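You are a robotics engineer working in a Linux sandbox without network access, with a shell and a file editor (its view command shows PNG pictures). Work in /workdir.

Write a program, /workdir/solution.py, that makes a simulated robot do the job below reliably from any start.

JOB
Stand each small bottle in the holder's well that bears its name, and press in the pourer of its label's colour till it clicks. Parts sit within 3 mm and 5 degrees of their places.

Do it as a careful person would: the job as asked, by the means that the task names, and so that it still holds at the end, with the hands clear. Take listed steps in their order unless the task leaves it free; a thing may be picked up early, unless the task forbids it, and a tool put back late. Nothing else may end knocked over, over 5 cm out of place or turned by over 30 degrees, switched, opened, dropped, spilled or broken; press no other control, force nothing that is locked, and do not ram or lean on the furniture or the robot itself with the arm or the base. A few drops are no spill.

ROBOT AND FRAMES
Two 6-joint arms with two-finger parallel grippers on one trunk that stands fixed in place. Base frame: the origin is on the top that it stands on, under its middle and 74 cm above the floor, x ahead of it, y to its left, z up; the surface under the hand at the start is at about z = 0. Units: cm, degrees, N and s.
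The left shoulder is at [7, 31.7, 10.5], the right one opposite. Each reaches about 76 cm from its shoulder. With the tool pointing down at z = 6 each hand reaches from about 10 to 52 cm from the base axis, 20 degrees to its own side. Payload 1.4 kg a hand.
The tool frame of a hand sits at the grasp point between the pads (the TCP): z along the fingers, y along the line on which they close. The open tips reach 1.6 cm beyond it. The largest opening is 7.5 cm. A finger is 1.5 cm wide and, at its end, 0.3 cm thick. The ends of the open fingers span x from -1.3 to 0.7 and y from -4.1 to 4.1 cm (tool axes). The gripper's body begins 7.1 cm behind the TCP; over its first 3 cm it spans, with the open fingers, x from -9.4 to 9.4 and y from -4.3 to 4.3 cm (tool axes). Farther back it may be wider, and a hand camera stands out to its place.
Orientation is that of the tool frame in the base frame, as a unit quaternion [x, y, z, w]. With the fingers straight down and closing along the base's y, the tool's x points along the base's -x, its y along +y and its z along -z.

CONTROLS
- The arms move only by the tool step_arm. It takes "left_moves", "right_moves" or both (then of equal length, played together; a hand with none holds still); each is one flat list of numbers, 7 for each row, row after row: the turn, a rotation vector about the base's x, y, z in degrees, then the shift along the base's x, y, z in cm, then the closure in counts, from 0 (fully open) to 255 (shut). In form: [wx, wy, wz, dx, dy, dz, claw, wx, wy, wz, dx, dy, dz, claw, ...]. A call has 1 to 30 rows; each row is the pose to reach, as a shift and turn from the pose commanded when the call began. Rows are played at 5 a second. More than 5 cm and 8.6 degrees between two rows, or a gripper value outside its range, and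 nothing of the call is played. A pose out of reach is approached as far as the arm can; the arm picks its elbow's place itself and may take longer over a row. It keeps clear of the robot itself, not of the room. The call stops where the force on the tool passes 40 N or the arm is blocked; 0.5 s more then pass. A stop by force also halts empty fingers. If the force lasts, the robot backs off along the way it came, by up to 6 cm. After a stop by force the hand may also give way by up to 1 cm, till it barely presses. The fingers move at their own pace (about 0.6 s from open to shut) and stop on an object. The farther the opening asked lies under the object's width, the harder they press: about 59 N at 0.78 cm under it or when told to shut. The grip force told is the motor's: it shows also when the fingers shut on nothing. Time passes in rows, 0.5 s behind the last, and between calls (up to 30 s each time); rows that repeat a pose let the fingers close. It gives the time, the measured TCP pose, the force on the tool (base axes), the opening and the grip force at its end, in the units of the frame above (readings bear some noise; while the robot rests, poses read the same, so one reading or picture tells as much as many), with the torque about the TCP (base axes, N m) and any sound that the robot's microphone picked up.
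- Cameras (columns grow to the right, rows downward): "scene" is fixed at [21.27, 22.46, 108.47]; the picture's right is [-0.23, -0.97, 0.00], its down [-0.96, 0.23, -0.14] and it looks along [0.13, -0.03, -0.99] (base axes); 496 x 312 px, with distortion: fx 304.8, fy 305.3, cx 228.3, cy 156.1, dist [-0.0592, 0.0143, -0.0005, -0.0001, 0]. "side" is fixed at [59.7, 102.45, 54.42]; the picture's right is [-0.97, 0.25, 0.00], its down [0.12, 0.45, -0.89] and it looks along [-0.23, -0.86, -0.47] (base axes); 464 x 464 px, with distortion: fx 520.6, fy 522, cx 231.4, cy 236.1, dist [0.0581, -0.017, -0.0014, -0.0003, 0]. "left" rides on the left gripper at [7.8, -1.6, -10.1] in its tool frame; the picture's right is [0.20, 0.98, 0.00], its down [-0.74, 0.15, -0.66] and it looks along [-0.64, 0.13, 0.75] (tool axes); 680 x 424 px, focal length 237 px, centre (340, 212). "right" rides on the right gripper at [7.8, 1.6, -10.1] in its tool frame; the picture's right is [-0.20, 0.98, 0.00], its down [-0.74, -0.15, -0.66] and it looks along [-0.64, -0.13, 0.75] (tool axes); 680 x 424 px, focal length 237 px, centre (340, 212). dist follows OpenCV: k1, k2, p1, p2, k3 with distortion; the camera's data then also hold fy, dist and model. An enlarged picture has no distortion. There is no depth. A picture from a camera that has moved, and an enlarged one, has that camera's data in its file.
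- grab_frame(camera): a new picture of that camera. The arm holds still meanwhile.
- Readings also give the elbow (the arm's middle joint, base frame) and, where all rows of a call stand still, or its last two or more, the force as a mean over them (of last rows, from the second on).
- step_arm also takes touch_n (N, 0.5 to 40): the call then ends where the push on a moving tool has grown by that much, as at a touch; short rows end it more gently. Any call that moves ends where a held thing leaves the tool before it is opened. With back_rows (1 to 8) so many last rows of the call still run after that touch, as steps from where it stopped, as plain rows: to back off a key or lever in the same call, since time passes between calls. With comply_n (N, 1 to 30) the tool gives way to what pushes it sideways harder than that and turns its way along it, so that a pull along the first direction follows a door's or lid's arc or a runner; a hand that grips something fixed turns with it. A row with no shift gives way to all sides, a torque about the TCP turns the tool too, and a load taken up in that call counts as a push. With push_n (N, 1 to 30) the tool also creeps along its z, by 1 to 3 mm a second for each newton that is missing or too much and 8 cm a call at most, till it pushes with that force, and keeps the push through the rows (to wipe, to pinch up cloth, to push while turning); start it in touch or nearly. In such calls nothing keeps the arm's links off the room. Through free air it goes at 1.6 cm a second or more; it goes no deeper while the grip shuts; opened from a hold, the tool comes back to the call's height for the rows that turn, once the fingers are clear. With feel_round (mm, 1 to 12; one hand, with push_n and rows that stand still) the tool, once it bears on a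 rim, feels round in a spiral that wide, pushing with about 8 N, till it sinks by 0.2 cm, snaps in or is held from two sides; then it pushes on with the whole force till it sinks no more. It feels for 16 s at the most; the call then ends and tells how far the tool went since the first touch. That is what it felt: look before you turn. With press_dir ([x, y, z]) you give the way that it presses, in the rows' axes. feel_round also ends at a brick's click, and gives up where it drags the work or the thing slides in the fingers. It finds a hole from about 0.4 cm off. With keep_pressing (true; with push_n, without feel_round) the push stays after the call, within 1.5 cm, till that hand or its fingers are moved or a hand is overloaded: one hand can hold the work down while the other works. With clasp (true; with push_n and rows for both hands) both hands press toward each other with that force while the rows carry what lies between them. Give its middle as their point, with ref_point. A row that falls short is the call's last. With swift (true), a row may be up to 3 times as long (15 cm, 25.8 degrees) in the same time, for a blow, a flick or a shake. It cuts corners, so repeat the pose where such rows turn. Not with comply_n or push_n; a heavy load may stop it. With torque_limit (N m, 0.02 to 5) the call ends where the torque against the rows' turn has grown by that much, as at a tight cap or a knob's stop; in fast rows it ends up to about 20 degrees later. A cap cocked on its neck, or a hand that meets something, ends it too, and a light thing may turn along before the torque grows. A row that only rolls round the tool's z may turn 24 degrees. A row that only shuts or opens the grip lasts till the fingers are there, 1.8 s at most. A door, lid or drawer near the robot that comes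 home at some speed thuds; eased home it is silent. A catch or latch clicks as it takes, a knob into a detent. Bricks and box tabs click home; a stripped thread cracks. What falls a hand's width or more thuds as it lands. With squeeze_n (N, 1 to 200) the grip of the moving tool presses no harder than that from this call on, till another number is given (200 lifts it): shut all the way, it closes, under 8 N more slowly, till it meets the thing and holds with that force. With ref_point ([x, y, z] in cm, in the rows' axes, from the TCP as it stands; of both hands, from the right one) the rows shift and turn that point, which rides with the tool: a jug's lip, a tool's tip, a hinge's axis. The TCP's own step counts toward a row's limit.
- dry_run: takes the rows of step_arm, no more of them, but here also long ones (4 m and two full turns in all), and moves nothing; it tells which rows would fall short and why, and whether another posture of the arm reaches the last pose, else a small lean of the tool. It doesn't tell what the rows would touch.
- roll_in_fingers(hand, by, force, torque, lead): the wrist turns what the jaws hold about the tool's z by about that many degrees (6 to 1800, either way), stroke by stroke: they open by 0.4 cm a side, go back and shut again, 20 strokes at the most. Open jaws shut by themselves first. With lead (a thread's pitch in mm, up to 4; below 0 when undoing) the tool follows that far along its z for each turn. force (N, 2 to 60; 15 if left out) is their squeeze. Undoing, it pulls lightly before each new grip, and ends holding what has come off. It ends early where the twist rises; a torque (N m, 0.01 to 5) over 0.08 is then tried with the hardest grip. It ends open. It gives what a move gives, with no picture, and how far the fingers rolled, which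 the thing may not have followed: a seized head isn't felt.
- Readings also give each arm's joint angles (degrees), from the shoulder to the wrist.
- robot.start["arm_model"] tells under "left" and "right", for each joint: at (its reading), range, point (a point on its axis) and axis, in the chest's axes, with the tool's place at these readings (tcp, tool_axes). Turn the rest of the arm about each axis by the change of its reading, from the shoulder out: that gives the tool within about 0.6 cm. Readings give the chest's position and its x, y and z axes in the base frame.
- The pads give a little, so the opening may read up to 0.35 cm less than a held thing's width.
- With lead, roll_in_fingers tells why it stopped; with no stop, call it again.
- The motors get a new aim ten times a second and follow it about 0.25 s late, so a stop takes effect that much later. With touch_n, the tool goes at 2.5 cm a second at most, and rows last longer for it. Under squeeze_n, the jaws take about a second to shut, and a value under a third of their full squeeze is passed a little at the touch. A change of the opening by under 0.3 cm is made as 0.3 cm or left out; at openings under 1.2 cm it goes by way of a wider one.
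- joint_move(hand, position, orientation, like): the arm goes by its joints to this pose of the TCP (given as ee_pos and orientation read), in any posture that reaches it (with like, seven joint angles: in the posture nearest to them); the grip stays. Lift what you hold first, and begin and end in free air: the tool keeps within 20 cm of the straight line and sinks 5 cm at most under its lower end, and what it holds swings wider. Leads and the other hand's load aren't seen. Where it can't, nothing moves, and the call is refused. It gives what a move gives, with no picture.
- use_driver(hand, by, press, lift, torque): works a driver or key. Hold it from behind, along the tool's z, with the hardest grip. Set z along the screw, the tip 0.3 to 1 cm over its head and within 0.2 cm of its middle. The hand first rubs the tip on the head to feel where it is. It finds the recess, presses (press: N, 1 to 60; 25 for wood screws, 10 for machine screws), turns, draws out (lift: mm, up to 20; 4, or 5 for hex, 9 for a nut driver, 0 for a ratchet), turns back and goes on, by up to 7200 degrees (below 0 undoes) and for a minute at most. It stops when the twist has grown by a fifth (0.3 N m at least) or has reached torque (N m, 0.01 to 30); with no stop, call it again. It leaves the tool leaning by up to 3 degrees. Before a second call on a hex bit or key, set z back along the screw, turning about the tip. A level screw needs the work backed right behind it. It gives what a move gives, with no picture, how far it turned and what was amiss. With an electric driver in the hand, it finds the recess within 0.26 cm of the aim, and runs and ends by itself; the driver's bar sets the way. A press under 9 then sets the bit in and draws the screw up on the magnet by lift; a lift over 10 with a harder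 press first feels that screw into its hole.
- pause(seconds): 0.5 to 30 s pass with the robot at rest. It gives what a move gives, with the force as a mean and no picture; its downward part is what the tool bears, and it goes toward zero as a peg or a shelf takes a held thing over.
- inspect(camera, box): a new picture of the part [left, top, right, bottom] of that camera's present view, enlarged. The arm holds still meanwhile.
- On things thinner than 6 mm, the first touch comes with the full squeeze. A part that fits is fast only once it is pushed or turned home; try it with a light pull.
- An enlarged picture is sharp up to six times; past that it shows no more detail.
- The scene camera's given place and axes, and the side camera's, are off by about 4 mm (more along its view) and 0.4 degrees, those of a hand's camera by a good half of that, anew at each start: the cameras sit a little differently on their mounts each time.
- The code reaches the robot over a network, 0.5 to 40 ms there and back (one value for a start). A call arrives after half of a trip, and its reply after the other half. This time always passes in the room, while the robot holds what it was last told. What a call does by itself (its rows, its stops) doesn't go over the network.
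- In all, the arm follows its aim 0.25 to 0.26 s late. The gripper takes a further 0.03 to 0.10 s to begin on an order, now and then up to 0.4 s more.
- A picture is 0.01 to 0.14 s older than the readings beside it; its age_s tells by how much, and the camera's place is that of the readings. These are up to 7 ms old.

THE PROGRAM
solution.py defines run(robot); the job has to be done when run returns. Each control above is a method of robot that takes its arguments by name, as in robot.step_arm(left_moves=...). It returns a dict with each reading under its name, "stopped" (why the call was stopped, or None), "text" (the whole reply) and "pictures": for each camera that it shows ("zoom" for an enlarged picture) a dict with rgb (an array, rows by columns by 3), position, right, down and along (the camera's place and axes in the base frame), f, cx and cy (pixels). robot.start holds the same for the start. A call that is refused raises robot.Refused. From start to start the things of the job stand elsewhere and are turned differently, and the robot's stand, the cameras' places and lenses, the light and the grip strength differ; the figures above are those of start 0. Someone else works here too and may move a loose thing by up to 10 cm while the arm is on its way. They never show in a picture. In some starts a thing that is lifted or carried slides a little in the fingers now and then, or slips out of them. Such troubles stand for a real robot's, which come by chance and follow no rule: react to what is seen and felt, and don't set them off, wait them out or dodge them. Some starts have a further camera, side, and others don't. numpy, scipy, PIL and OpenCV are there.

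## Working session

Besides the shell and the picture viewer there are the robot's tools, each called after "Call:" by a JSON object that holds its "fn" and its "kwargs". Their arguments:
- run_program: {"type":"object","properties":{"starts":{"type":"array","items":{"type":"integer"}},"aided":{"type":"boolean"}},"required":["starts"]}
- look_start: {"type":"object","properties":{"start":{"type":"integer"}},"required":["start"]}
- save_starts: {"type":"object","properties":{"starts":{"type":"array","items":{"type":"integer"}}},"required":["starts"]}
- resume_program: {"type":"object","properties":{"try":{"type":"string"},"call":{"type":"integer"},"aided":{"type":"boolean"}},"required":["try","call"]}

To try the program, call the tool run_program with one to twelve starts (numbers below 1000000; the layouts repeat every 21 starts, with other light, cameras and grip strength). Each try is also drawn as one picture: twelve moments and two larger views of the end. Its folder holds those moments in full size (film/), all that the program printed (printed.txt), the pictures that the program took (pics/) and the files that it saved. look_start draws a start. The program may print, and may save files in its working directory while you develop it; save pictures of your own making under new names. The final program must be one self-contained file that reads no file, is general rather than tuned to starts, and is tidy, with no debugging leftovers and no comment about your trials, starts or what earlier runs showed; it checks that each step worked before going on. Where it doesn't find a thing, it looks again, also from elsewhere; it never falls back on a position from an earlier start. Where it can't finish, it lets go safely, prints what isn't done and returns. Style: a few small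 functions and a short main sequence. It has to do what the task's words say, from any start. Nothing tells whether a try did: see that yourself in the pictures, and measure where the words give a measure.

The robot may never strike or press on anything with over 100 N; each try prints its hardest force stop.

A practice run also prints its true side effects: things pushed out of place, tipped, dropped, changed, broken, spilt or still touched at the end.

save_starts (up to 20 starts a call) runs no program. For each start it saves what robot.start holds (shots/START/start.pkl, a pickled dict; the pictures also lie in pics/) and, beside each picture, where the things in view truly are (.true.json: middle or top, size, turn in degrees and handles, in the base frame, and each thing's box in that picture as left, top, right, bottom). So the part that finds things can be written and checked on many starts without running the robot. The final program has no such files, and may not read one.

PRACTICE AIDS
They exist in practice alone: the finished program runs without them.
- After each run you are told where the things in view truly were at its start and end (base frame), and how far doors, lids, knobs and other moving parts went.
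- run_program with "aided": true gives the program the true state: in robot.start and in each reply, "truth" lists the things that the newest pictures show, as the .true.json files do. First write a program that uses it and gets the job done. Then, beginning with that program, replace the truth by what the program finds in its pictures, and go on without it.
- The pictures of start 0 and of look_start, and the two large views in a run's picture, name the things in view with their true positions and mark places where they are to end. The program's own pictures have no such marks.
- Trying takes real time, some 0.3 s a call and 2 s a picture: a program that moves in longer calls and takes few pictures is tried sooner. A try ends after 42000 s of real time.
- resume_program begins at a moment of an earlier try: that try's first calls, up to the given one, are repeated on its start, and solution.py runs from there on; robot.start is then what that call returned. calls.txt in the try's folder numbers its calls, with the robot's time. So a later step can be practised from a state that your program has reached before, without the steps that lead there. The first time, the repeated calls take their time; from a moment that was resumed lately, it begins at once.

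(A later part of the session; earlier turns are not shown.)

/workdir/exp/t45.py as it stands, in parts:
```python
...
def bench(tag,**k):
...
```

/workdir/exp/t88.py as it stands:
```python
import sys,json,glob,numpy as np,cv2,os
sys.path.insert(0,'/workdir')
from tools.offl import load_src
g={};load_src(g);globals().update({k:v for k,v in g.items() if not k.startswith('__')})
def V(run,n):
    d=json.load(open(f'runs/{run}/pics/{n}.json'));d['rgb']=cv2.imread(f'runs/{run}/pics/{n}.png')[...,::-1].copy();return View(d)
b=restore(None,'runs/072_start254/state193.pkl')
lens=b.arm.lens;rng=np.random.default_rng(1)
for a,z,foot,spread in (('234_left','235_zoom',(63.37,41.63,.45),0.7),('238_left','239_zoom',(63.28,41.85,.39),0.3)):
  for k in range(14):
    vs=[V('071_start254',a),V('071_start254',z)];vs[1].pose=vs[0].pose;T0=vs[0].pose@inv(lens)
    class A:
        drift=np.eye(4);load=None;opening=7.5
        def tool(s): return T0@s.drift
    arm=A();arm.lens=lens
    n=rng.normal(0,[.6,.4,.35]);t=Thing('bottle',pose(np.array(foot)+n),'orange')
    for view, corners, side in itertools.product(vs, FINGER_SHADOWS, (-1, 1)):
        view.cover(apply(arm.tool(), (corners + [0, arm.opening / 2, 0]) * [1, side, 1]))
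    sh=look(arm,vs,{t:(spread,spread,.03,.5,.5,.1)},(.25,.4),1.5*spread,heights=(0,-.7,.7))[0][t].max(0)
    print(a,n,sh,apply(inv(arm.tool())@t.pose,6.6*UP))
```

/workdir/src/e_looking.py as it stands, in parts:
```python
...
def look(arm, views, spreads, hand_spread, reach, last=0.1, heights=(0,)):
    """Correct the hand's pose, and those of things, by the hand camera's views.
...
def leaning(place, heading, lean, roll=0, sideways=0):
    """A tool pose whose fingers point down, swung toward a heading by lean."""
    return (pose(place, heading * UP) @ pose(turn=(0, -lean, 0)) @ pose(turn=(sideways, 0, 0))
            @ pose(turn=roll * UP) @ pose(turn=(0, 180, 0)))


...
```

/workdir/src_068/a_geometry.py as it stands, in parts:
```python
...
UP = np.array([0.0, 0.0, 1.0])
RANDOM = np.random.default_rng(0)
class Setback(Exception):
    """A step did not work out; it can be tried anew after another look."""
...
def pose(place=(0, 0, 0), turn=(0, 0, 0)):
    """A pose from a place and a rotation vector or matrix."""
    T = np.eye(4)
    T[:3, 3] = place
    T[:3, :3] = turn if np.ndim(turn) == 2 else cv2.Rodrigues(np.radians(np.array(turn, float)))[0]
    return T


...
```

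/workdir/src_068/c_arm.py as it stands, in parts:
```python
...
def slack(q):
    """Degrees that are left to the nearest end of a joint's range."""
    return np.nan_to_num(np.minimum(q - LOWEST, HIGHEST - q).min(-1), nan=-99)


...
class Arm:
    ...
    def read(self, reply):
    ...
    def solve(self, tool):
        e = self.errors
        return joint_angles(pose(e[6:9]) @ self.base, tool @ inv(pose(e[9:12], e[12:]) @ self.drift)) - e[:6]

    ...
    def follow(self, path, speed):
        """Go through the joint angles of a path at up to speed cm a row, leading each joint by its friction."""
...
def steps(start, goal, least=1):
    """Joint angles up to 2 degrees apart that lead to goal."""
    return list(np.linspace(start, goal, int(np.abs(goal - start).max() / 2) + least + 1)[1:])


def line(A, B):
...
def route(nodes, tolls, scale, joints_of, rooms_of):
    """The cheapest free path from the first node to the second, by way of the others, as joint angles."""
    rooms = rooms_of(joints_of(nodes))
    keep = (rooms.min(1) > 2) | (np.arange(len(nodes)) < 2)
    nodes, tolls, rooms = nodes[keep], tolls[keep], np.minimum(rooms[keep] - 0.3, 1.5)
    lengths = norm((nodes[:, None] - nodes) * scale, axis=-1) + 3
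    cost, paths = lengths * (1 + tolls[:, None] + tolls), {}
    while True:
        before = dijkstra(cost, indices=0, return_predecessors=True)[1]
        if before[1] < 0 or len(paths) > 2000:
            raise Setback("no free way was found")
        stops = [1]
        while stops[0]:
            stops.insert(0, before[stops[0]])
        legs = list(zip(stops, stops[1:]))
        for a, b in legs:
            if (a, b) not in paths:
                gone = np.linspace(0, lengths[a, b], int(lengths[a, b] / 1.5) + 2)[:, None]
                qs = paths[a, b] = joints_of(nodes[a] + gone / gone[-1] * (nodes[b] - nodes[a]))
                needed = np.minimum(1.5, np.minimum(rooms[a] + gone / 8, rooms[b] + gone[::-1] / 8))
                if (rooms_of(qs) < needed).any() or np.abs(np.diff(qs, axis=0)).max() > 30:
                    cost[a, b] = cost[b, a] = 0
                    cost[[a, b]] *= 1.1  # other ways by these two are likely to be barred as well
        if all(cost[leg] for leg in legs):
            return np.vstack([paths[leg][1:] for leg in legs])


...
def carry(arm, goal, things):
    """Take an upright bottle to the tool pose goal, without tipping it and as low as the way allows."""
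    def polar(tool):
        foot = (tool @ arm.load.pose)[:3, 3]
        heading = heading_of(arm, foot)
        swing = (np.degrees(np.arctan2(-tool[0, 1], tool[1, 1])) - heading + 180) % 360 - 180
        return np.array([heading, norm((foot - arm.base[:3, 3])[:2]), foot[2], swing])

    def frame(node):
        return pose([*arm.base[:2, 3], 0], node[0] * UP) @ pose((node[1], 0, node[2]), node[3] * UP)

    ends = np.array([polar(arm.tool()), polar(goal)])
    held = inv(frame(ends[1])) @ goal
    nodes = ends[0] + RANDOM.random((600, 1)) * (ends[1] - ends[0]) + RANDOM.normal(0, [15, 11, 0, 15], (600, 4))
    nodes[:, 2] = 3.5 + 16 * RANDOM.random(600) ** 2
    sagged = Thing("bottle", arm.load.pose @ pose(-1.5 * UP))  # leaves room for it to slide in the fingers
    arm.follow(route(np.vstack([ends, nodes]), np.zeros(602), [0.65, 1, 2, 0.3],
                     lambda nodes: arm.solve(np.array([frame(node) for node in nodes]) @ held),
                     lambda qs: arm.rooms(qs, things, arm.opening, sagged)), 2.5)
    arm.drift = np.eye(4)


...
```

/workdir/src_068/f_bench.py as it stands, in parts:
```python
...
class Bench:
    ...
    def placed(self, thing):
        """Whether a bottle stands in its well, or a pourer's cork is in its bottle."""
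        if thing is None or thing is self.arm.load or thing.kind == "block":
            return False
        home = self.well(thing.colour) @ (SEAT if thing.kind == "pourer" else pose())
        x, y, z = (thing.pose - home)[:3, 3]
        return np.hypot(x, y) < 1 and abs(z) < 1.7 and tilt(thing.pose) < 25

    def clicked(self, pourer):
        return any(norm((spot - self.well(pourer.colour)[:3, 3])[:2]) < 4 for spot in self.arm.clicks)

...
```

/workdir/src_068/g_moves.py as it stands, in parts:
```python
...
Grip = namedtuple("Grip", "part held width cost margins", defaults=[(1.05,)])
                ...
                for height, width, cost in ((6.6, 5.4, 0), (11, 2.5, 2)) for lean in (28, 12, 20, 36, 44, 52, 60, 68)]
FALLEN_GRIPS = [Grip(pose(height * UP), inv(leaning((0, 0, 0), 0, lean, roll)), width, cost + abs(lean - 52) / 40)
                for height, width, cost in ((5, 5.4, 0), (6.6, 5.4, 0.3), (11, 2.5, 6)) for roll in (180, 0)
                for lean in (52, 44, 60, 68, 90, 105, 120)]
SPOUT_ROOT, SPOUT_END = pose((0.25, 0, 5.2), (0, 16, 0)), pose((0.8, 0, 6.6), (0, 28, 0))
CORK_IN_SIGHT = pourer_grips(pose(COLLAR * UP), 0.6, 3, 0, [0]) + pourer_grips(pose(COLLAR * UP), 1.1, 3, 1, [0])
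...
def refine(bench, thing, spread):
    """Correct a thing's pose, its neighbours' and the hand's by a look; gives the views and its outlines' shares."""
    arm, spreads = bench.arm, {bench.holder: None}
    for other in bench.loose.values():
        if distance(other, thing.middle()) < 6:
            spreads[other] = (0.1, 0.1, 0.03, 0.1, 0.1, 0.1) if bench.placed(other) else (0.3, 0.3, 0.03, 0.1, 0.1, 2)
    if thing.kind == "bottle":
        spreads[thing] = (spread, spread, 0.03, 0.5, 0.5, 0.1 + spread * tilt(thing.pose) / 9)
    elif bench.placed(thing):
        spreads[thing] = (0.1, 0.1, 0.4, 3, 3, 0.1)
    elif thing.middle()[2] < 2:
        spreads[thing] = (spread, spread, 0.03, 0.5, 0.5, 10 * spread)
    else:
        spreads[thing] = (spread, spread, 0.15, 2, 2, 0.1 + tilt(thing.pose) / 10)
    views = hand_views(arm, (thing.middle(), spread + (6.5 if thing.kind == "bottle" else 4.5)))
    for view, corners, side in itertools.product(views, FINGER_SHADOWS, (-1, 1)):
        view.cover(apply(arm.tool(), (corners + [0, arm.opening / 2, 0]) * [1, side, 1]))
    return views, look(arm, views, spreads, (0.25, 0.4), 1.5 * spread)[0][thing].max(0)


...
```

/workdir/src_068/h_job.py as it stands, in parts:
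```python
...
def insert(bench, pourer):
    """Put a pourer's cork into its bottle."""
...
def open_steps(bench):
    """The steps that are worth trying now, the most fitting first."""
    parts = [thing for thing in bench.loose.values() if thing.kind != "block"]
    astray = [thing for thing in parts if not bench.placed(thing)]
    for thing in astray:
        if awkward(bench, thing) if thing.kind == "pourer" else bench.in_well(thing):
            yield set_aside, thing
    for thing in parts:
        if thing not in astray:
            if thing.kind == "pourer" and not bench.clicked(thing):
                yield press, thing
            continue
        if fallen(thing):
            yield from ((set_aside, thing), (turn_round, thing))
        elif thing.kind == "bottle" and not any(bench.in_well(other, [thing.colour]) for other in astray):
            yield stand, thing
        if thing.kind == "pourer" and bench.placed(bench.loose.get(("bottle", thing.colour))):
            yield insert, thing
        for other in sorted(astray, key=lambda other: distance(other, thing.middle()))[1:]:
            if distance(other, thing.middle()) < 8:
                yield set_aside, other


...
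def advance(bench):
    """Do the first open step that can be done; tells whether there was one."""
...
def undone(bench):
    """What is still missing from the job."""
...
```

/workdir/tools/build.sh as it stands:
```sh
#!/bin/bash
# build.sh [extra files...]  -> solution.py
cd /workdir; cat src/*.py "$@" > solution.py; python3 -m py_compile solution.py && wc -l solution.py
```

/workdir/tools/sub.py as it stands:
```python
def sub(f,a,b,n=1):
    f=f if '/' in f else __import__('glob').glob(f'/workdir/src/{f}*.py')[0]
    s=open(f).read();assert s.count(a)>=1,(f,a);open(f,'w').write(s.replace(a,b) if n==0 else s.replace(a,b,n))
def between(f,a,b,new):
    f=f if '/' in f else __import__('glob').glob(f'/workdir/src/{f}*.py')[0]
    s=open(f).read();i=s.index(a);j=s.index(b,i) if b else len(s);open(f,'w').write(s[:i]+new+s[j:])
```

```bash
cd /workdir; cat > exp/ed2.py <<'EOF'
import sys;sys.path.insert(0,'tools')
from sub import *
sub('g','''    return views, look(arm, views, spreads, (0.25, 0.4), 1.5 * spread)[0][thing].max(0)
''','''    heights = (0, -0.6, 0.6, -1.2, 1.2) if thing.kind == "bottle" else (0,)  # a label's far rim looks like its near one
    return views, look(arm, views, spreads, (0.25, 0.4), 1.5 * spread, heights=heights)[0][thing].max(0)
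''')
sub('c','''    """Joint angles up to 2 degrees apart that lead to goal."""
''','''    """Joint angles up to 2 degrees apart that lead to goal."""
    if np.isnan(goal).any():
        raise Setback("a pose is out of reach")
''')
sub('c','''                if (rooms_of(qs) < needed).any() or np.abs(np.diff(qs, axis=0)).max() > 30:
''','''                if slack(qs).min() < -3 or (rooms_of(qs) < needed).any() or np.abs(np.diff(qs, axis=0)).max() > 30:
''')
sub('c','''    ends = np.array([polar(arm.tool()), polar(goal)])
    held = inv(frame(ends[1])) @ goal
    nodes = ends[0] + RANDOM.random((600, 1)) * (ends[1] - ends[0]) + RANDOM.normal(0, [15, 11, 0, 15], (600, 4))
''','''    def joints_of(nodes):
        return arm.solve(np.array([frame(node) for node in nodes]) @ inv(frame(end)) @ goal)

    starts, end = polar(arm.tool()) - np.outer(range(5), (0, 1, 0, 0)), polar(goal)
    start = starts[(slack(joints_of(starts)) > -3).argmax()]  # righting the bottle may call for a shorter reach
    nodes = start + RANDOM.random((600, 1)) * (end - start) + RANDOM.normal(0, [15, 11, 0, 15], (600, 4))
''')
sub('c','''    arm.follow(route(np.vstack([ends, nodes]), np.zeros(602), [0.65, 1, 2, 0.3],
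                     lambda nodes: arm.solve(np.array([frame(node) for node in nodes]) @ held),
''','''    arm.follow(route(np.vstack([start, end, nodes]), np.zeros(602), [0.65, 1, 2, 0.3], joints_of,
''')
between('g','FALLEN_GRIPS = [','SPOUT_ROOT, SPOUT_END','''FALLEN_GRIPS = [Grip(pose(height * UP), pose(depth * UP) @ inv(leaning((0, 0, 0), 0, lean, roll)), width,
                     cost + abs(lean - 52) / 40, (1.05, 0.4))
                for height, depth, width, cost in ((5, 0, 5.4, 0), (6.6, 0, 5.4, 0.3), (6.6, 0.8, 5.4, 2),
                                                   (2.5, 0.6, 5.4, 2), (11, 0, 2.5, 6), (11, 1, 2.5, 7))
                for roll in (180, 0) for lean in (52, 28, 36, 44, 60, 68, 80, 90, 105, 120, 132, 144, 152)]
''')
sub('h','''        if thing not in astray:
            if thing.kind == "pourer" and not bench.clicked(thing):
                yield press, thing
            continue
''','''        ready = thing.kind == "pourer" and bench.placed(bench.loose.get(("bottle", thing.colour)))
        if thing not in astray:
            if ready and not bench.clicked(thing):
                yield press, thing
            continue
''')
sub('h','''        if thing.kind == "pourer" and bench.placed(bench.loose.get(("bottle", thing.colour))):
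            yield insert, thing
''','''        if ready:
            yield insert, thing
''')
EOF
python3 - < exp/ed2.py; awk 'length>120{print FILENAME": "FNR}' src/*.py; cat tools/embed.py; cut -c1-300 exp/state.py | head -20; sed -i 's/heights=(0,-.7,.7)/heights=(0,-.6,.6,-1.2,1.2)/' exp/t88.py; python3 - < exp/t88.py | awk '{print $(NF-4),$(NF-3),$(NF-2),$(NF-1),$NF}' | sort | uniq -c
```

```text
import sys,base64,zlib,pickle,re
d=pickle.load(open(sys.argv[1],'rb'));d['rest']['overview']['rgb']=d['rest']['overview']['rgb'][:2,:2]
open('exp/state.py','w').write('import base64,zlib\nRESUME=%s\nSTATE=zlib.decompress(base64.b64decode(%r))\n'%(re.findall(r'state(\d+)',sys.argv[1])[0],base64.b64encode(zlib.compress(pickle.dumps(d)))))
import base64,zlib
RESUME=69
STATE=zlib.decompress(base64.b64decode(b'eJzNWHlcE9cWBgJBWaoiVWsVY92ghZgVglXuCNooUBTrbhWTMCHRkAmTiQo++rCKiE61yrggLlheRRRt61JR38+J1rq0pVWse7VPq0GfKGgVqlJ9d5YASkDqr3+8+WOWe8899zvfOefOuTfLc6V7Nzf2yqSCSYEGT6WYFy8c02IElUB6GjTmZAp+G1MMBEV6Wo3JKBXnTnpqNVaUIruYbamWdHGSDsNRcarNRBg1OK5Jp0i/JBzVYWYrgdt0BJUHNbC

def resumed(b):
    r=b.robot.pause(seconds=0.5)
    r=b.robot.joint_move(hand='right',position=r['right_ee_pos'],orientation=r['right_orientation'])
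    b.arm.read(r);b.arm.aim=b.arm.q.copy();b.arm.claw=0;b.arm.drift=np.eye(4)
    idle=Arm.__new__(Arm)
    b.loose={('bottle',c):Thing('bottle',b.well(c),c) for c in COLOURS};b.loose['pourer','blue']=Thing('pourer',b.well('blue')@SEAT,'blue')
    _ss=Bench.still_standing
    def ss(s,c):
        log('standing',c,fit_bottle(s.views,c,s.well(c),(0.3,0.3,0.01,0.01,0.01,0.01))[1]);return _ss(s,c)
    Bench.still_standing=ss
    work(b);print(list(undone(b)))
      6 0.73] [-0.13 0.7 7.8 ]
      1 0.73] [-0.14 0.7 7.8 ]
      7 [0.75 0.73] [-0.13 0.7 7.79]
      5 [0.77 0.61] [0.74 0.12 3.28]
      3 [0.77 0.61] [0.74 0.12 3.29]
      6 [0.77 0.61] [0.75 0.12 3.28]
```

```bash
cd /workdir; diff -r src src_068 | head -90; python3 tools/embed.py runs/072_start254/state193.pkl; cat >> exp/state.py <<'EOF'

def resumed(b):
    b.arm.read(b.robot.pause(seconds=0.5))
    x=b.loose['bottle','blue']
    for k in range(8):
        advance(b)
        if b.placed(b.loose.get(('bottle','blue'))): break
    print(list(undone(b)))
EOF
tools/build.sh exp/dev.py exp/trace.py exp/state.py; sed -n 190,196p runs/072_start254/calls.txt
```

```text
diff -r src/c_arm.py src_068/c_arm.py
224,225d223
<     if np.isnan(goal).any():
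<         raise Setback("a pose is out of reach")
256c254
<                 if slack(qs).min() < -3 or (rooms_of(qs) < needed).any() or np.abs(np.diff(qs, axis=0)).max() > 30:
---
>                 if (rooms_of(qs) < needed).any() or np.abs(np.diff(qs, axis=0)).max() > 30:
285,290c283,285
<     def joints_of(nodes):
<         return arm.solve(np.array([frame(node) for node in nodes]) @ inv(frame(end)) @ goal)
< 
<     starts, end = polar(arm.tool()) - np.outer(range(5), (0, 1, 0, 0)), polar(goal)
<     start = starts[(slack(joints_of(starts)) > -3).argmax()]  # righting the bottle may call for a shorter reach
<     nodes = start + RANDOM.random((600, 1)) * (end - start) + RANDOM.normal(0, [15, 11, 0, 15], (600, 4))
---
>     ends = np.array([polar(arm.tool()), polar(goal)])
>     held = inv(frame(ends[1])) @ goal
>     nodes = ends[0] + RANDOM.random((600, 1)) * (ends[1] - ends[0]) + RANDOM.normal(0, [15, 11, 0, 15], (600, 4))
293c288,289
<     arm.follow(route(np.vstack([start, end, nodes]), np.zeros(602), [0.65, 1, 2, 0.3], joints_of,
---
>     arm.follow(route(np.vstack([ends, nodes]), np.zeros(602), [0.65, 1, 2, 0.3],
>                      lambda nodes: arm.solve(np.array([frame(node) for node in nodes]) @ held),
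diff -r src/d_seeing.py src_068/d_seeing.py
128,129c128,129
< def fit_outlines(views, things, arrange, spread, reaches, start=0):
<     """Fit unknowns x, expected within spread of zero, to the things' outlines in the views, from x = start on.
---
> def fit_outlines(views, things, arrange, spread, reaches):
>     """Fit unknowns x, expected within spread of zero, to the things' outlines in the views.
143c143
<     x, firmness = start + np.zeros(len(spread)), np.diag(spread ** -2)
---
>     x, firmness = np.zeros(len(spread)), np.diag(spread ** -2)
diff -r src/e_looking.py src_068/e_looking.py
22c22
< def look(arm, views, spreads, hand_spread, reach, last=0.1, heights=(0,)):
---
> def look(arm, views, spreads, hand_spread, reach, last=0.1):
26d25
<     The fit is begun with the hand higher by each of the heights, and the best one counts.
41,43c40
<     fits = [fit_outlines(views, things, arrange, spread, narrowing(reach, last), start)
<             for start in np.outer(heights, np.arange(len(spread)) == 2)]
<     x, covariance, shares = max(fits, key=lambda fit: sum(map(np.sum, fit[2])))
---
>     x, covariance, shares = fit_outlines(views, things, arrange, spread, narrowing(reach, last))
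diff -r src/g_moves.py src_068/g_moves.py
23,27c23,25
< FALLEN_GRIPS = [Grip(pose(height * UP), pose(depth * UP) @ inv(leaning((0, 0, 0), 0, lean, roll)), width,
<                      cost + abs(lean - 52) / 40, (1.05, 0.4))
<                 for height, depth, width, cost in ((5, 0, 5.4, 0), (6.6, 0, 5.4, 0.3), (6.6, 0.8, 5.4, 2),
<                                                    (2.5, 0.6, 5.4, 2), (11, 0, 2.5, 6), (11, 1, 2.5, 7))
<                 for roll in (180, 0) for lean in (52, 28, 36, 44, 60, 68, 80, 90, 105, 120, 132, 144, 152)]
---
> FALLEN_GRIPS = [Grip(pose(height * UP), inv(leaning((0, 0, 0), 0, lean, roll)), width, cost + abs(lean - 52) / 40)
>                 for height, width, cost in ((5, 5.4, 0), (6.6, 5.4, 0.3), (11, 2.5, 6)) for roll in (180, 0)
>                 for lean in (52, 44, 60, 68, 90, 105, 120)]
119,120c117
<     heights = (0, -0.6, 0.6, -1.2, 1.2) if thing.kind == "bottle" else (0,)  # a label's far rim looks like its near one
<     return views, look(arm, views, spreads, (0.25, 0.4), 1.5 * spread, heights=heights)[0][thing].max(0)
---
>     return views, look(arm, views, spreads, (0.25, 0.4), 1.5 * spread)[0][thing].max(0)
diff -r src/h_job.py src_068/h_job.py
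83d82
<         ready = thing.kind == "pourer" and bench.placed(bench.loose.get(("bottle", thing.colour)))
85c84
<             if ready and not bench.clicked(thing):
---
>             if thing.kind == "pourer" and not bench.clicked(thing):
92c91
<         if ready:
---
>         if thing.kind == "pourer" and bench.placed(bench.loose.get(("bottle", thing.colour))):
1706 solution.py
190 231.1 s dry_run
191 231.7 s dry_run
192 232.1 s dry_run
193 232.1 s dry_run
194 236.1 s step_arm
195 241.0 s step_arm
196 241.1 s grab_frame
```

Call:
{"fn": "resume_program", "kwargs": {"try": "runs/072_start254", "call": 193, "aided": true}}

```text
start 254: the program ran to its end; ended at 480 s after 205 calls; force stops 0; side effects: none; picture: runs/073_start254/film.png
truly, at the start (base frame, cm): spiced rum bottle middle [66.3, 28.5, 5.9], turned 54.0 degrees; peach syrup bottle middle [63.2, 41.3, 5.9], turned -58.0 degrees; basil syrup bottle middle [42.4, 5.1, 5.9], turned 121.0 degrees; cacao syrup bottle middle [26.9, 36.2, 5.9], turned 122.0 degrees; blue pourer middle [20.2, 21.8, 1.5], turned 86.0 degrees; orange pourer middle [38.4, 41.3, 1.5], turned -124.0 degrees; green pourer middle [23.7, 12.4, 1.5], turned 103.0 degrees; red pourer middle [29.7, -4.7, 1.5], turned -144.0 degrees; pourer block middle [31.1, 25.5, 1.4], turned -135.0 degrees; leaflet middle [63.2, 0.0, 13.3], turned -138.0 degrees
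truly, at the end (base frame, cm): spiced rum bottle middle [49.0, 25.6, 6.9], turned 133.0 degrees; peach syrup bottle middle [42.9, 19.6, 6.9], turned -89.0 degrees; basil syrup bottle middle [42.4, 5.1, 5.9], turned 121.0 degrees; cacao syrup bottle middle [26.9, 36.2, 5.9], turned 122.0 degrees; blue pourer middle [20.2, 21.8, 1.5], turned 86.0 degrees; orange pourer middle [38.4, 41.3, 1.5], turned -124.0 degrees; green pourer middle [19.5, -5.9, 1.5], turned -73.0 degrees; red pourer middle [18.7, 10.6, 1.5], turned -45.0 degrees; pourer block middle [31.1, 25.5, 1.4], turned -135.0 degrees; leaflet middle [63.2, 0.0, 13.3], turned -138.0 degrees
['the blue pourer has not clicked into its bottle', 'the orange pourer has not clicked into its bottle', 'the green bottle is not in its well', 'the green pourer has not clicked into its bottle', 'the red bottle is not in its well', 'the red pourer has not clicked into its bottle']
```

```bash
cd /workdir; grep -n -E '^(>>|!!|==|<< reach)' runs/073_start254/log.txt | cut -c1-200; sed -n 1,60p runs/073_start254/log.txt | cut -c1-210
```

```text
1:>> set_aside blue bottle
3:>> take blue bottle
4:>> reach_for blue bottle
5:!! reach_for there is no way to reach the blue bottle
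6:!! take there is no way to reach the blue bottle
7:!! set_aside there is no way to reach the blue bottle
8:>> turn_round blue bottle
10:>> set_aside blue bottle
12:>> take blue bottle
13:>> reach_for blue bottle
14:!! reach_for there is no way to reach the blue bottle
15:!! take there is no way to reach the blue bottle
16:!! set_aside there is no way to reach the blue bottle
17:!! turn_round there is no way to reach the blue bottle
18:>> stand orange bottle
20:>> take orange bottle
21:>> reach_for orange bottle
31:<< reach_for 12.8s (5.4, 0.2)
36:>> bring
39:>> feed ('blue', 'orange', 'green', 'red') holder
40:>> line_up ('blue', 'orange', 'green', 'red') holder
49:>> lower
61:>> let_go
69:>> set_aside blue bottle
71:>> take blue bottle
72:>> reach_for blue bottle
73:!! reach_for there is no way to reach the blue bottle
74:!! take there is no way to reach the blue bottle
75:!! set_aside there is no way to reach the blue bottle
76:>> turn_round blue bottle
78:>> set_aside blue bottle
80:>> take blue bottle
81:>> reach_for blue bottle
98:<< reach_for 20.7s (2.5, 8.7)
103:>> bring
108:>> lower
114:>> let_go
122:>> set_aside blue bottle
124:>> take blue bottle
125:>> reach_for blue bottle
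137:<< reach_for 15.4s (5.4, 0.2)
142:>> bring
147:>> lower
152:>> let_go
159:>> stand blue bottle
161:>> take blue bottle
162:>> reach_for blue bottle
173:<< reach_for 11.8s (5.4, 0.0)
178:>> bring
181:>> feed ('blue', 'orange', 'green', 'red') holder
182:>> line_up ('blue', 'orange', 'green', 'red') holder
196:>> lower
206:>> let_go
214:== end 225s 398 calls
>> set_aside blue bottle
saved 207 set_aside
>> take blue bottle
>> reach_for blue bottle
!! reach_for there is no way to reach the blue bottle
!! take there is no way to reach the blue bottle
!! set_aside there is no way to reach the blue bottle
>> turn_round blue bottle
saved 207 turn_round
>> set_aside blue bottle
saved 207 set_aside
>> take blue bottle
>> reach_for blue bottle
!! reach_for there is no way to reach the blue bottle
!! take there is no way to reach the blue bottle
!! set_aside there is no way to reach the blue bottle
!! turn_round there is no way to reach the blue bottle
>> stand orange bottle
saved 207 stand
>> take orange bottle
>> reach_for orange bottle
208 t=239.1 n5 held [29.62 14.46 24.26] aim-q [-0.02  0.38 -0.47 -0.63 -0.23 -0.56] F [-0.8   0.79 -1.3 ] op 7.5 
209 t=244.0 n21 held [59.19 39.41 13.49] aim-q [ 0.27  0.93 -0.76 -0.93 -0.88  0.71] F [-2.6 -0.1 -0.9] op 7.5 
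 look d000 hand [ 0.02 -0.03  0.13 -0.37 -0.06  0.01] | h 0.0  | bo [0.76 0.69] [-0.19  0.27 -0.    0.57  0.05 -0.  ]
212 t=245.9 n5 held [59.28 39.4  13.65] aim-q [ 0.26  0.92 -0.77 -0.73 -0.88  0.62] F [-2.78 -1.04 -1.08] op 7.5 
213 t=248.3 n8 held [62.31 40.23  9.18] aim-q [-0.49  1.53 -1.3  -0.15  0.76  0.71] F [-5.2 -1.1 -2.3] op 7.5 
214 t=250.4 n8 held [62.14 39.83  8.32] aim-q [-0.37  1.36  0.42 -0.5  -0.9  -0.89] F [0.6 0.  1. ] op 7.5 
 look d001 hand [-0.01  0.12 -0.01  0.03  0.11  0.08] | h 0.0  | bo [0.81 0.6 ] [ 0.03 -0.18  0.   -0.02 -0.18 -0.01]
217 t=252.9 n8 held [62.21 39.69  8.35] aim-q [-0.32 -0.96  0.45 -0.48 -0.67 -0.49] F [ 1.   0.6 -0.9] op 7.5 
218 t=255.3 n9 held [63.56 40.11  6.6 ] aim-q [-0.32  1.53  0.11 -0.35  0.83 -0.39] F [-0.8 -1.   0.5] op 7.5 
<< reach_for 12.8s (5.4, 0.2)
219 t=257.2 n5 held [63.55 40.14  6.58] aim-q [-0.3   1.5   0.15 -0.39  0.64 -0.39] F [-3.62 -0.24  1.24] op 5.31 
220 t=259.8 n10 held [64.05 40.31  4.4 ] aim-q [-0.22 -0.31 -0.2  -1.78  0.43 -0.39] F [-4.7  0.  -4.3] op 5.31 
 look d002 hand [ 0. -0. -0. -0.  0. -0.] | h 0.0  | bo [0.83 0.75] [ 0.03  0.08  0.04 -0.78  0.35 -0.2 ]
<< take 18.4s 
>> bring
223 t=264.2 n17 held [43.89 18.41  5.1 ] aim-q [-0.39 -1.78 -0.35 -2.21 -0.62 -0.63] F [ 3.7  0.1 -1.1] op 5.31 
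<< bring 4.3s 
>> feed ('blue', 'orange', 'green', 'red') holder
>> line_up ('blue', 'orange', 'green', 'red') holder
 look d003 hand [-0.02  0.18 -0.05 -0.02  0.06  0.18] | h 10.1  | bo [0.76 0.63] [-0.05 -0.01  0.02  0.39 -0.42 -0.26]
226 t=266.2 n6 held [43.72 18.38  4.12] aim-q [-0.28  0.11  0.15 -2.63  0.77  0.64] F [-0.2 -0.2 -1.1] op 5.31 
227 t=268.4 n8 held [43.72 18.62  4.04] aim-q [-0.24  0.12 -0.02 -1.11  0.29 -0.84] F [-0.7  0.8 -0.9] op 5.31 
228 t=270.5 n8 held [43.66 18.47  4.03] aim-q [-0.19  0.12 -0.03 -1.11  0.26  0.59] F [-0.3  0.3 -1.8] op 5.31 
 look d004 hand [ 0.06 -0.08  0.07 -0.13 -0.1  -0.03] | h 10.3  | bo [0.8  0.58] [-0.   -0.01 -0.01  0.12 -0.09  0.06]
231 t=273.1 n8 held [43.66 18.5   4.02] aim-q [-0.16  0.13 -0.16 -1.02  0.28 -0.58] F [-0.1 -0.7 -1.7] op 5.31 
 look d005 hand [-0.02  0.01 -0.02 -0.03  0.07  0.11] | h 10.4  | bo [0.84 0.66] [-0.    0.    0.01  0.02  0.05  0.04]
<< line_up 12.1s 
>> lower
234 t=275.4 n7 held [43.56 18.56  3.8 ] aim-q [-0.16  0.54 -0.21 -1.08  0.28 -0.38] F [-0.3  0.3 -1.4] op 5.31 
235 t=277.3 n7 held [43.7  18.51  3.18] aim-q [-0.12  0.16 -0.22 -2.43  0.25 -0.37] F [-1.   0.8 -1.5] op 5.31 
236 t=279.3 n7 held [43.82 18.48  3.02] aim-q [-0.12  0.47 -0.27 -2.03  0.25 -0.37] F [ 0.7 -0.2 -1.3] op 5.31 
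237 t=281.2 n7 held [43.71 18.49  2.57] aim-q [-0.1   0.5  -0.28 -2.04  0.26 -0.37] F [-0.7  1.  -1.3] op 5.31 
238 t=283.2 n7 held [43.64 18.53  2.13] aim-q [-0.11  0.37 -0.33 -1.94  0.26 -0.27] F [ 0.5 -0.1 -1. ] op 5.31 
239 t=285.3 n8 held [43.75 18.49  1.52] aim-q [-0.11 -0.01  0.19 -2.45  0.26 -0.37] F [ 0.   0.1 -1. ] op 5.31 
240 t=287.2 n7 held [43.72 18.47  1.24] aim-q [-0.09  0.38  0.01 -2.16  0.27 -0.38] F [-0.1  1.2 -2.1] op 5.31 
241 t=289.2 n7 held [43.7  18.47  1.06] aim-q [-0.03  0.67 -0.16 -1.94  0.19 -0.38] F [-0.5  1.4  1.5] op 5.31 
<< lower 14.4s 2.936232933801564
242 t=290.3 n3 held [43.67 18.52  1.06] aim-q [-0.09  0.13  0.14 -0.05  0.19  0.08] F [0.21 0.31 1.94] op 5.31 
 look d006 hand [ 0.07 -0.03  0.03  0.01 -0.08 -0.02] | h 10.4  | bo [0.83 0.65] [ 0.03 -0.01 -0.    0.14  0.27  0.06]
```

View /workdir/runs/073_start254/film.png

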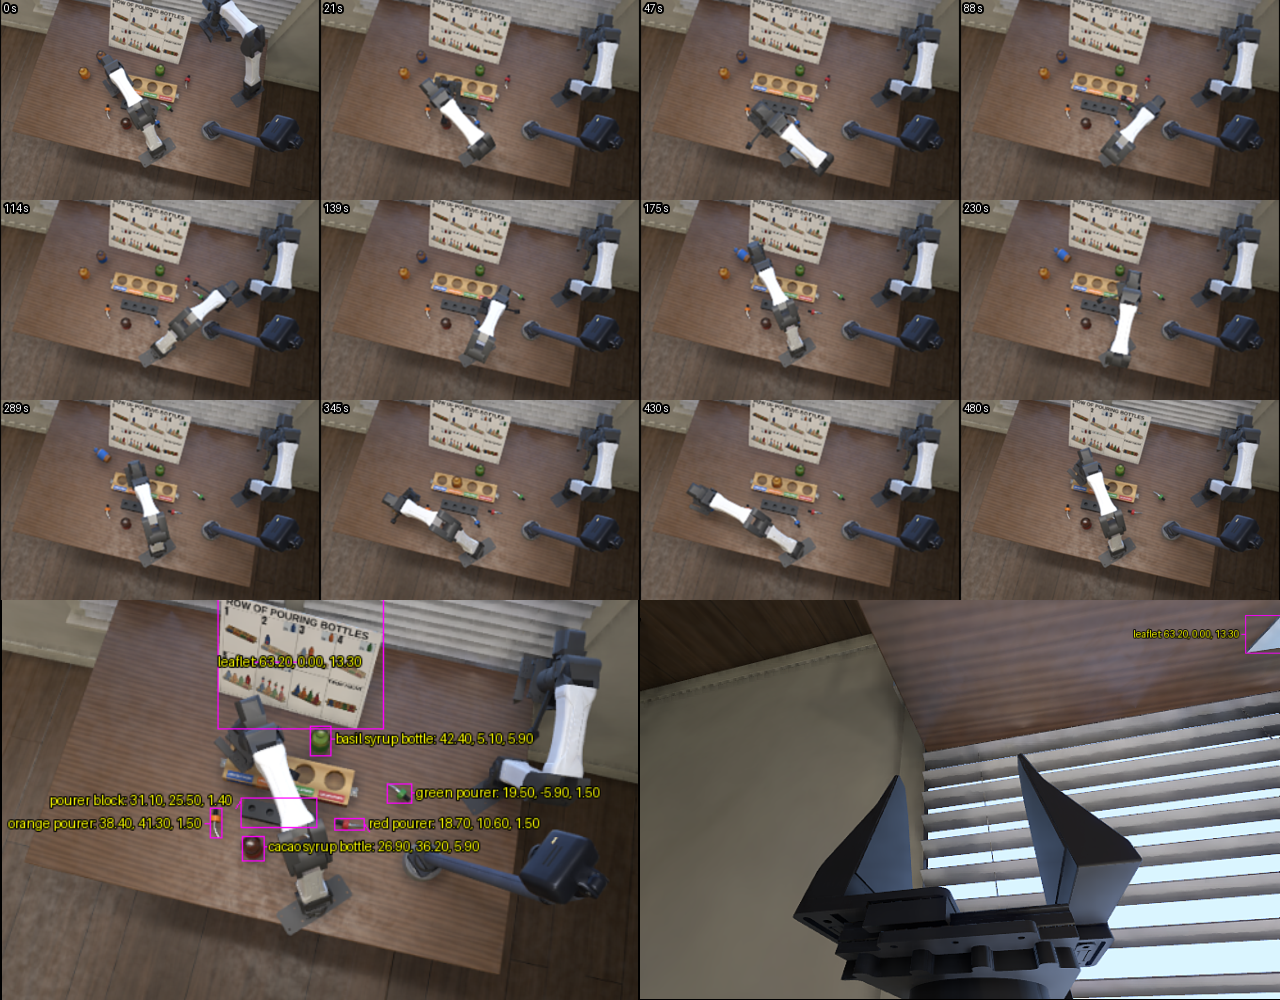

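```bash
cd /workdir; sed -n 81,158p runs/073_start254/log.txt | cut -c1-200; tools/build.sh; cp solution.py v/final_074.py; rm -rf src_074; cp -r src src_074; python3 -m pyflakes solution.py 2>&1 | head
```

```text
>> reach_for blue bottle
263 t=302.5 n5 held [39.32 19.6  13.87] aim-q [ 0.36 -1.02 -0.71  0.76 -0.66 -0.68] F [ 0.06 -0.41 -1.07] op 3.26 
264 t=307.0 n19 held [67.44 33.32  5.36] aim-q [ 0.46  1.63 -1.18  0.19 -1.31  0.54] F [-4.2 -1.6 -0.1] op 3.26 
 look d008 hand [ 0.04 -0.05  0.48 -0.02 -0.45  0.01] | h 0.0  | bb [0.77 0.43] [-0.29  0.36  0.06 -0.2   0.63  0.07]
267 t=309.2 n5 held [67.44 33.33  5.82] aim-q [ 0.44  1.63 -1.16  0.2  -1.22  0.54] F [-3.58 -1.63  0.75] op 3.26 
268 t=311.3 n8 held [71.51 30.56  3.88] aim-q [-0.37  1.56 -1.34  1.39  0.79  0.27] F [-5.1 -1.3  0.7] op 3.26 
 look d009 hand [-0.    0.18  0.03  0.03 -0.09 -0.01] | h 0.0  | bb [0.77 0.28] [-0.   -0.24  0.02 -0.04  0.14 -0.2 ]
271 t=313.6 n7 held [71.57 30.38  3.92] aim-q [-0.43  1.46 -0.78  0.69  0.53  0.17] F [-5.5 -1.5  1.9] op 3.26 
272 t=315.6 n7 held [71.38 30.21  3.77] aim-q [-0.39  1.32 -0.62  0.77 -0.8  -0.6 ] F [-4.9 -1.6  0.5] op 3.26 
273 t=317.9 n9 held [72.15 29.78  3.82] aim-q [-0.4   1.23 -0.07 -0.66  0.9   0.53] F [-3.5  0.   0.6] op 3.26 
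274 t=320.1 n8 held [72.11 29.75  3.6 ] aim-q [-0.33  1.21 -0.08  1.05  0.6  -0.86] F [-1.6 -0.2  1. ] op 3.26 
275 t=322.0 n7 held [72.1  29.74  3.57] aim-q [-0.33  1.2  -0.07  1.19  0.58 -0.86] F [-1.1 -0.8  0.9] op 3.26 
276 t=324.0 n7 held [72.11 29.72  3.54] aim-q [-0.31  1.15 -0.03  1.34  0.58 -0.86] F [-1.1  0.   0.5] op 3.26 
277 t=326.5 n10 held [72.57 29.31  3.52] aim-q [-0.27  1.62 -0.67  0.44 -1.01  0.79] F [-4.9 -1.3  0.1] op 3.26 
278 t=328.6 n8 held [72.62 29.42  3.18] aim-q [-0.29  1.36 -0.38  0.84  0.7   0.3 ] F [-1.5 -0.3  0.8] op 3.26 
279 t=330.8 n8 held [72.64 29.35  3.29] aim-q [-0.25  1.3  -0.32 -0.73 -1.05 -0.48] F [-5.  -1.6  1.6] op 3.26 
280 t=333.1 n9 held [73.3  28.7   3.03] aim-q [-0.35  1.2  -0.18 -0.73  0.93  0.9 ] F [-4.7 -0.8  1.4] op 3.26 
<< reach_for 20.7s (2.5, 8.7)
281 t=334.9 n5 held [73.37 28.74  3.07] aim-q [-0.35  1.18 -0.1  -0.64  0.74  0.81] F [-5.74 -0.68  1.25] op 2.42 
282 t=338.0 n13 held [63.9  24.35  5.9 ] aim-q [-0.29 -3.68 -0.92 -0.94 -0.22  1.21] F [-0.3 -0.3 -5. ] op 2.42 
 look d010 hand [0. 0. 0. 0. 0. 0.] | h 0.0  | bb [0.68 0.17] [ 0.02 -0.06  0.16 -0.07 -0.36 -0.42]
<< take 26.2s 
>> bring
285 t=345.4 n30 held [45.54 55.74  5.64] aim-q [ 0.4  -2.39 -0.25 -0.16  0.78 -1.42] F [ 2.3  0.6 -2. ] op 2.42 
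<< bring 6.9s 
 look d011 hand [ 0.23 -0.03  0.29  0.33  0.88  0.46] | h 9.0  | bb [0.84 0.22] [-0.05  0.03  0.16  0.18 -1.44  0.03]
288 t=347.9 n8 held [45.82 56.03  3.44] aim-q [ 0.37  0.23  0.25 -1.97  0.96 -1.16] F [-0.1  0.3 -2.3] op 2.42 
>> lower
289 t=350.0 n8 held [45.49 56.04  3.12] aim-q [ 0.33  0.21 -0.36 -1.31  0.71  0.36] F [-0.3 -1.5 -0.4] op 2.42 
290 t=352.1 n8 held [45.6  56.08  3.1 ] aim-q [ 0.3   0.71 -0.35 -1.31  0.73 -1.4 ] F [-2.  -2.2  0. ] op 2.42 
291 t=354.1 n7 held [45.66 56.11  3.  ] aim-q [ 0.29  1.09 -0.38 -1.3   0.72 -1.24] F [-1.6 -2.2  0.9] op 2.42 
292 t=356.0 n7 held [45.68 56.09  3.  ] aim-q [ 0.35  1.6  -0.36 -1.32  0.62 -1.65] F [-2.8 -2.1  3.5] op 2.42 
<< lower 6.9s 0.7210221796896032
>> let_go
293 t=357.2 n3 held [45.72 55.96  3.03] aim-q [ 0.15  0.12  0.11  0.12  0.26 -0.12] F [-0.15 -0.01  1.89] op 2.42 
294 t=358.9 n5 held [48.55 46.01  3.79] aim-q [ 0.11  0.12  0.11  0.11  0.25 -0.13] F [0.17 0.37 0.19] op 4.61 
295 t=361.5 n10 held [45.03 48.78 10.37] aim-q [ 0.41 -1.24 -0.63  0.83 -0.8  -0.73] F [1.1 0.6 0.1] op 4.61 
 look d012 hand [ 0.1  -0.38 -0.36 -0.6  -0.53 -0.16] | h 7.6  | bb [0.78 0.4 ] [-0.34 -0.5   0.06  0.3   0.13  0.67]
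<< let_go 5.0s 
<< set_aside 49.0s 
<< turn_round 49.0s 
>> set_aside blue bottle
saved 310 set_aside
>> take blue bottle
>> reach_for blue bottle
311 t=367.1 n5 held [45.01 48.32 10.04] aim-q [ 0.38 -1.19 -0.57  0.33 -0.79 -0.33] F [ 0.38 -0.32 -0.85] op 7.5 
312 t=371.1 n17 held [47.58 46.35  8.86] aim-q [-0.24  1.24 -0.04  0.45  0.8   0.48] F [-1.6 -0.1  0.6] op 7.5 
 look d013 hand [ 0.27 -0.02 -0.08  0.49 -0.02  0.43] | h 4.3  | bb [0.99 1.  ] [-0.03  0.2   0.03  0.33  0.11 -0.41]
315 t=373.6 n5 held [47.67 46.39  9.27] aim-q [-0.23  1.21 -0.04  0.47  0.8   0.38] F [-1.06  0.09  0.32] op 7.5 
316 t=376.2 n10 held [47.27 49.69  4.39] aim-q [ 0.52  0.6   0.28 -0.12  0.94 -0.61] F [ 1.  -0.3  1.7] op 7.5 
317 t=378.4 n8 held [46.92 49.73  4.5 ] aim-q [ 0.47 -1.69  0.16  0.21  1.1   0.54] F [ 3.2 -0.1 -0.4] op 7.5 
318 t=380.4 n7 held [47.01 49.82  4.92] aim-q [ 0.44 -1.51  0.08 -0.39  0.87  0.44] F [ 2.  -0.2 -1.1] op 7.5 
 look d014 hand [-0.01 -0.1  -0.07 -0.09 -0.04 -0.  ] | h 0.0  | bb [1.   0.89] [-0.01  0.14  0.02  0.13  0.07  0.26]
321 t=382.7 n7 held [47.05 49.84  5.  ] aim-q [ 0.44 -1.45  0.08 -0.69  1.12 -0.64] F [ 1.4 -0.2 -1. ] op 7.5 
322 t=385.0 n9 held [46.86 51.32  2.93] aim-q [ 0.47  1.51 -0.01 -0.1  -0.75  0.8 ] F [-0.3 -0.5  0.8] op 7.5 
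323 t=386.9 n7 held [46.83 51.21  2.59] aim-q [ 0.43  1.23 -0.02  0.69 -0.62  0.6 ] F [-2.  -0.6  0.4] op 7.5 
<< reach_for 15.4s (5.4, 0.2)
324 t=388.7 n5 held [46.73 51.19  2.59] aim-q [ 0.44  1.2   0.01  0.38 -0.64  0.5 ] F [-1.7  -0.94  0.95] op 5.34 
325 t=391.4 n11 held [44.86 55.76  6.35] aim-q [ 0.45 -2.64 -1.56  0.7   1.64  0.39] F [ 0.1 -0.9 -4.2] op 5.34 
 look d015 hand [-0. -0.  0. -0. -0. -0.] | h 0.0  | bb [0.91 0.48] [-0.06  0.02  0.11 -0.32  0.07 -0.62]
<< take 20.4s 
>> bring
328 t=398.6 n30 held [51.36 55.91  3.32] aim-q [ 0.58 -2.64  0.37 -4.43 -1.1   0.62] F [ 3.6  0.6 -3.4] op 5.34 
<< bring 6.8s 
 look d016 hand [-0.  0.  0. -0.  0.  0.] | h 0.0  | bb [0.77 0.68] [-0.02 -0.02  0.02 -0.3  -0.23 -0.19]
331 t=400.9 n8 held [51.22 55.82  0.82] aim-q [ 0.6   0.34 -0.29 -3.56 -1.21  0.72] F [-0.2 -0.3 -1.2] op 5.34 
>> lower
332 t=402.9 n7 held [51.26 55.76  0.55] aim-q [ 0.55  0.36 -0.29 -3.91 -1.    0.66] F [-0.3 -0.4 -1.9] op 5.34 
333 t=404.8 n7 held [51.32 55.82  0.21] aim-q [ 0.44  0.35 -0.29 -3.67 -0.7  -0.77] F [-0.8 -0.6 -1.3] op 5.34 
334 t=406.8 n7 held [51.35 55.92  0.13] aim-q [ 0.43  0.6  -0.35 -3.24 -0.71 -0.36] F [ 0.1 -0.4 -1. ] op 5.34 
<< lower 4.8s 0.8705554548759414
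>> let_go
335 t=408.1 n4 held [51.34 55.85  0.12] aim-q [ 0.22  0.   -0.14 -0.03  0.11 -0.01] F [0.47 0.01 0.23] op 5.34 
336 t=409.8 n5 held [51.39 55.81  5.05] aim-q [ 0.23  0.01 -0.15 -0.03  0.08 -0.11] F [-0.12  0.   -0.21] op 7.46 
337 t=412.2 n9 held [45.54 52.54  9.5 ] aim-q [ 0.56 -1.32  0.67  1.37 -1.01 -0.61] F [ 1.8  0.1 -1.2] op 7.46 
 look d017 hand [-0.02  0.   -0.08 -0.55 -0.17  0.02] | h 0.0  | bb [1.   0.93] [ 0.05  0.07  0.    0.85  0.3  -0.  ]
<< let_go 4.6s 
<< set_aside 40.4s 
1586 solution.py
python3.13: No module named pyflakes
```

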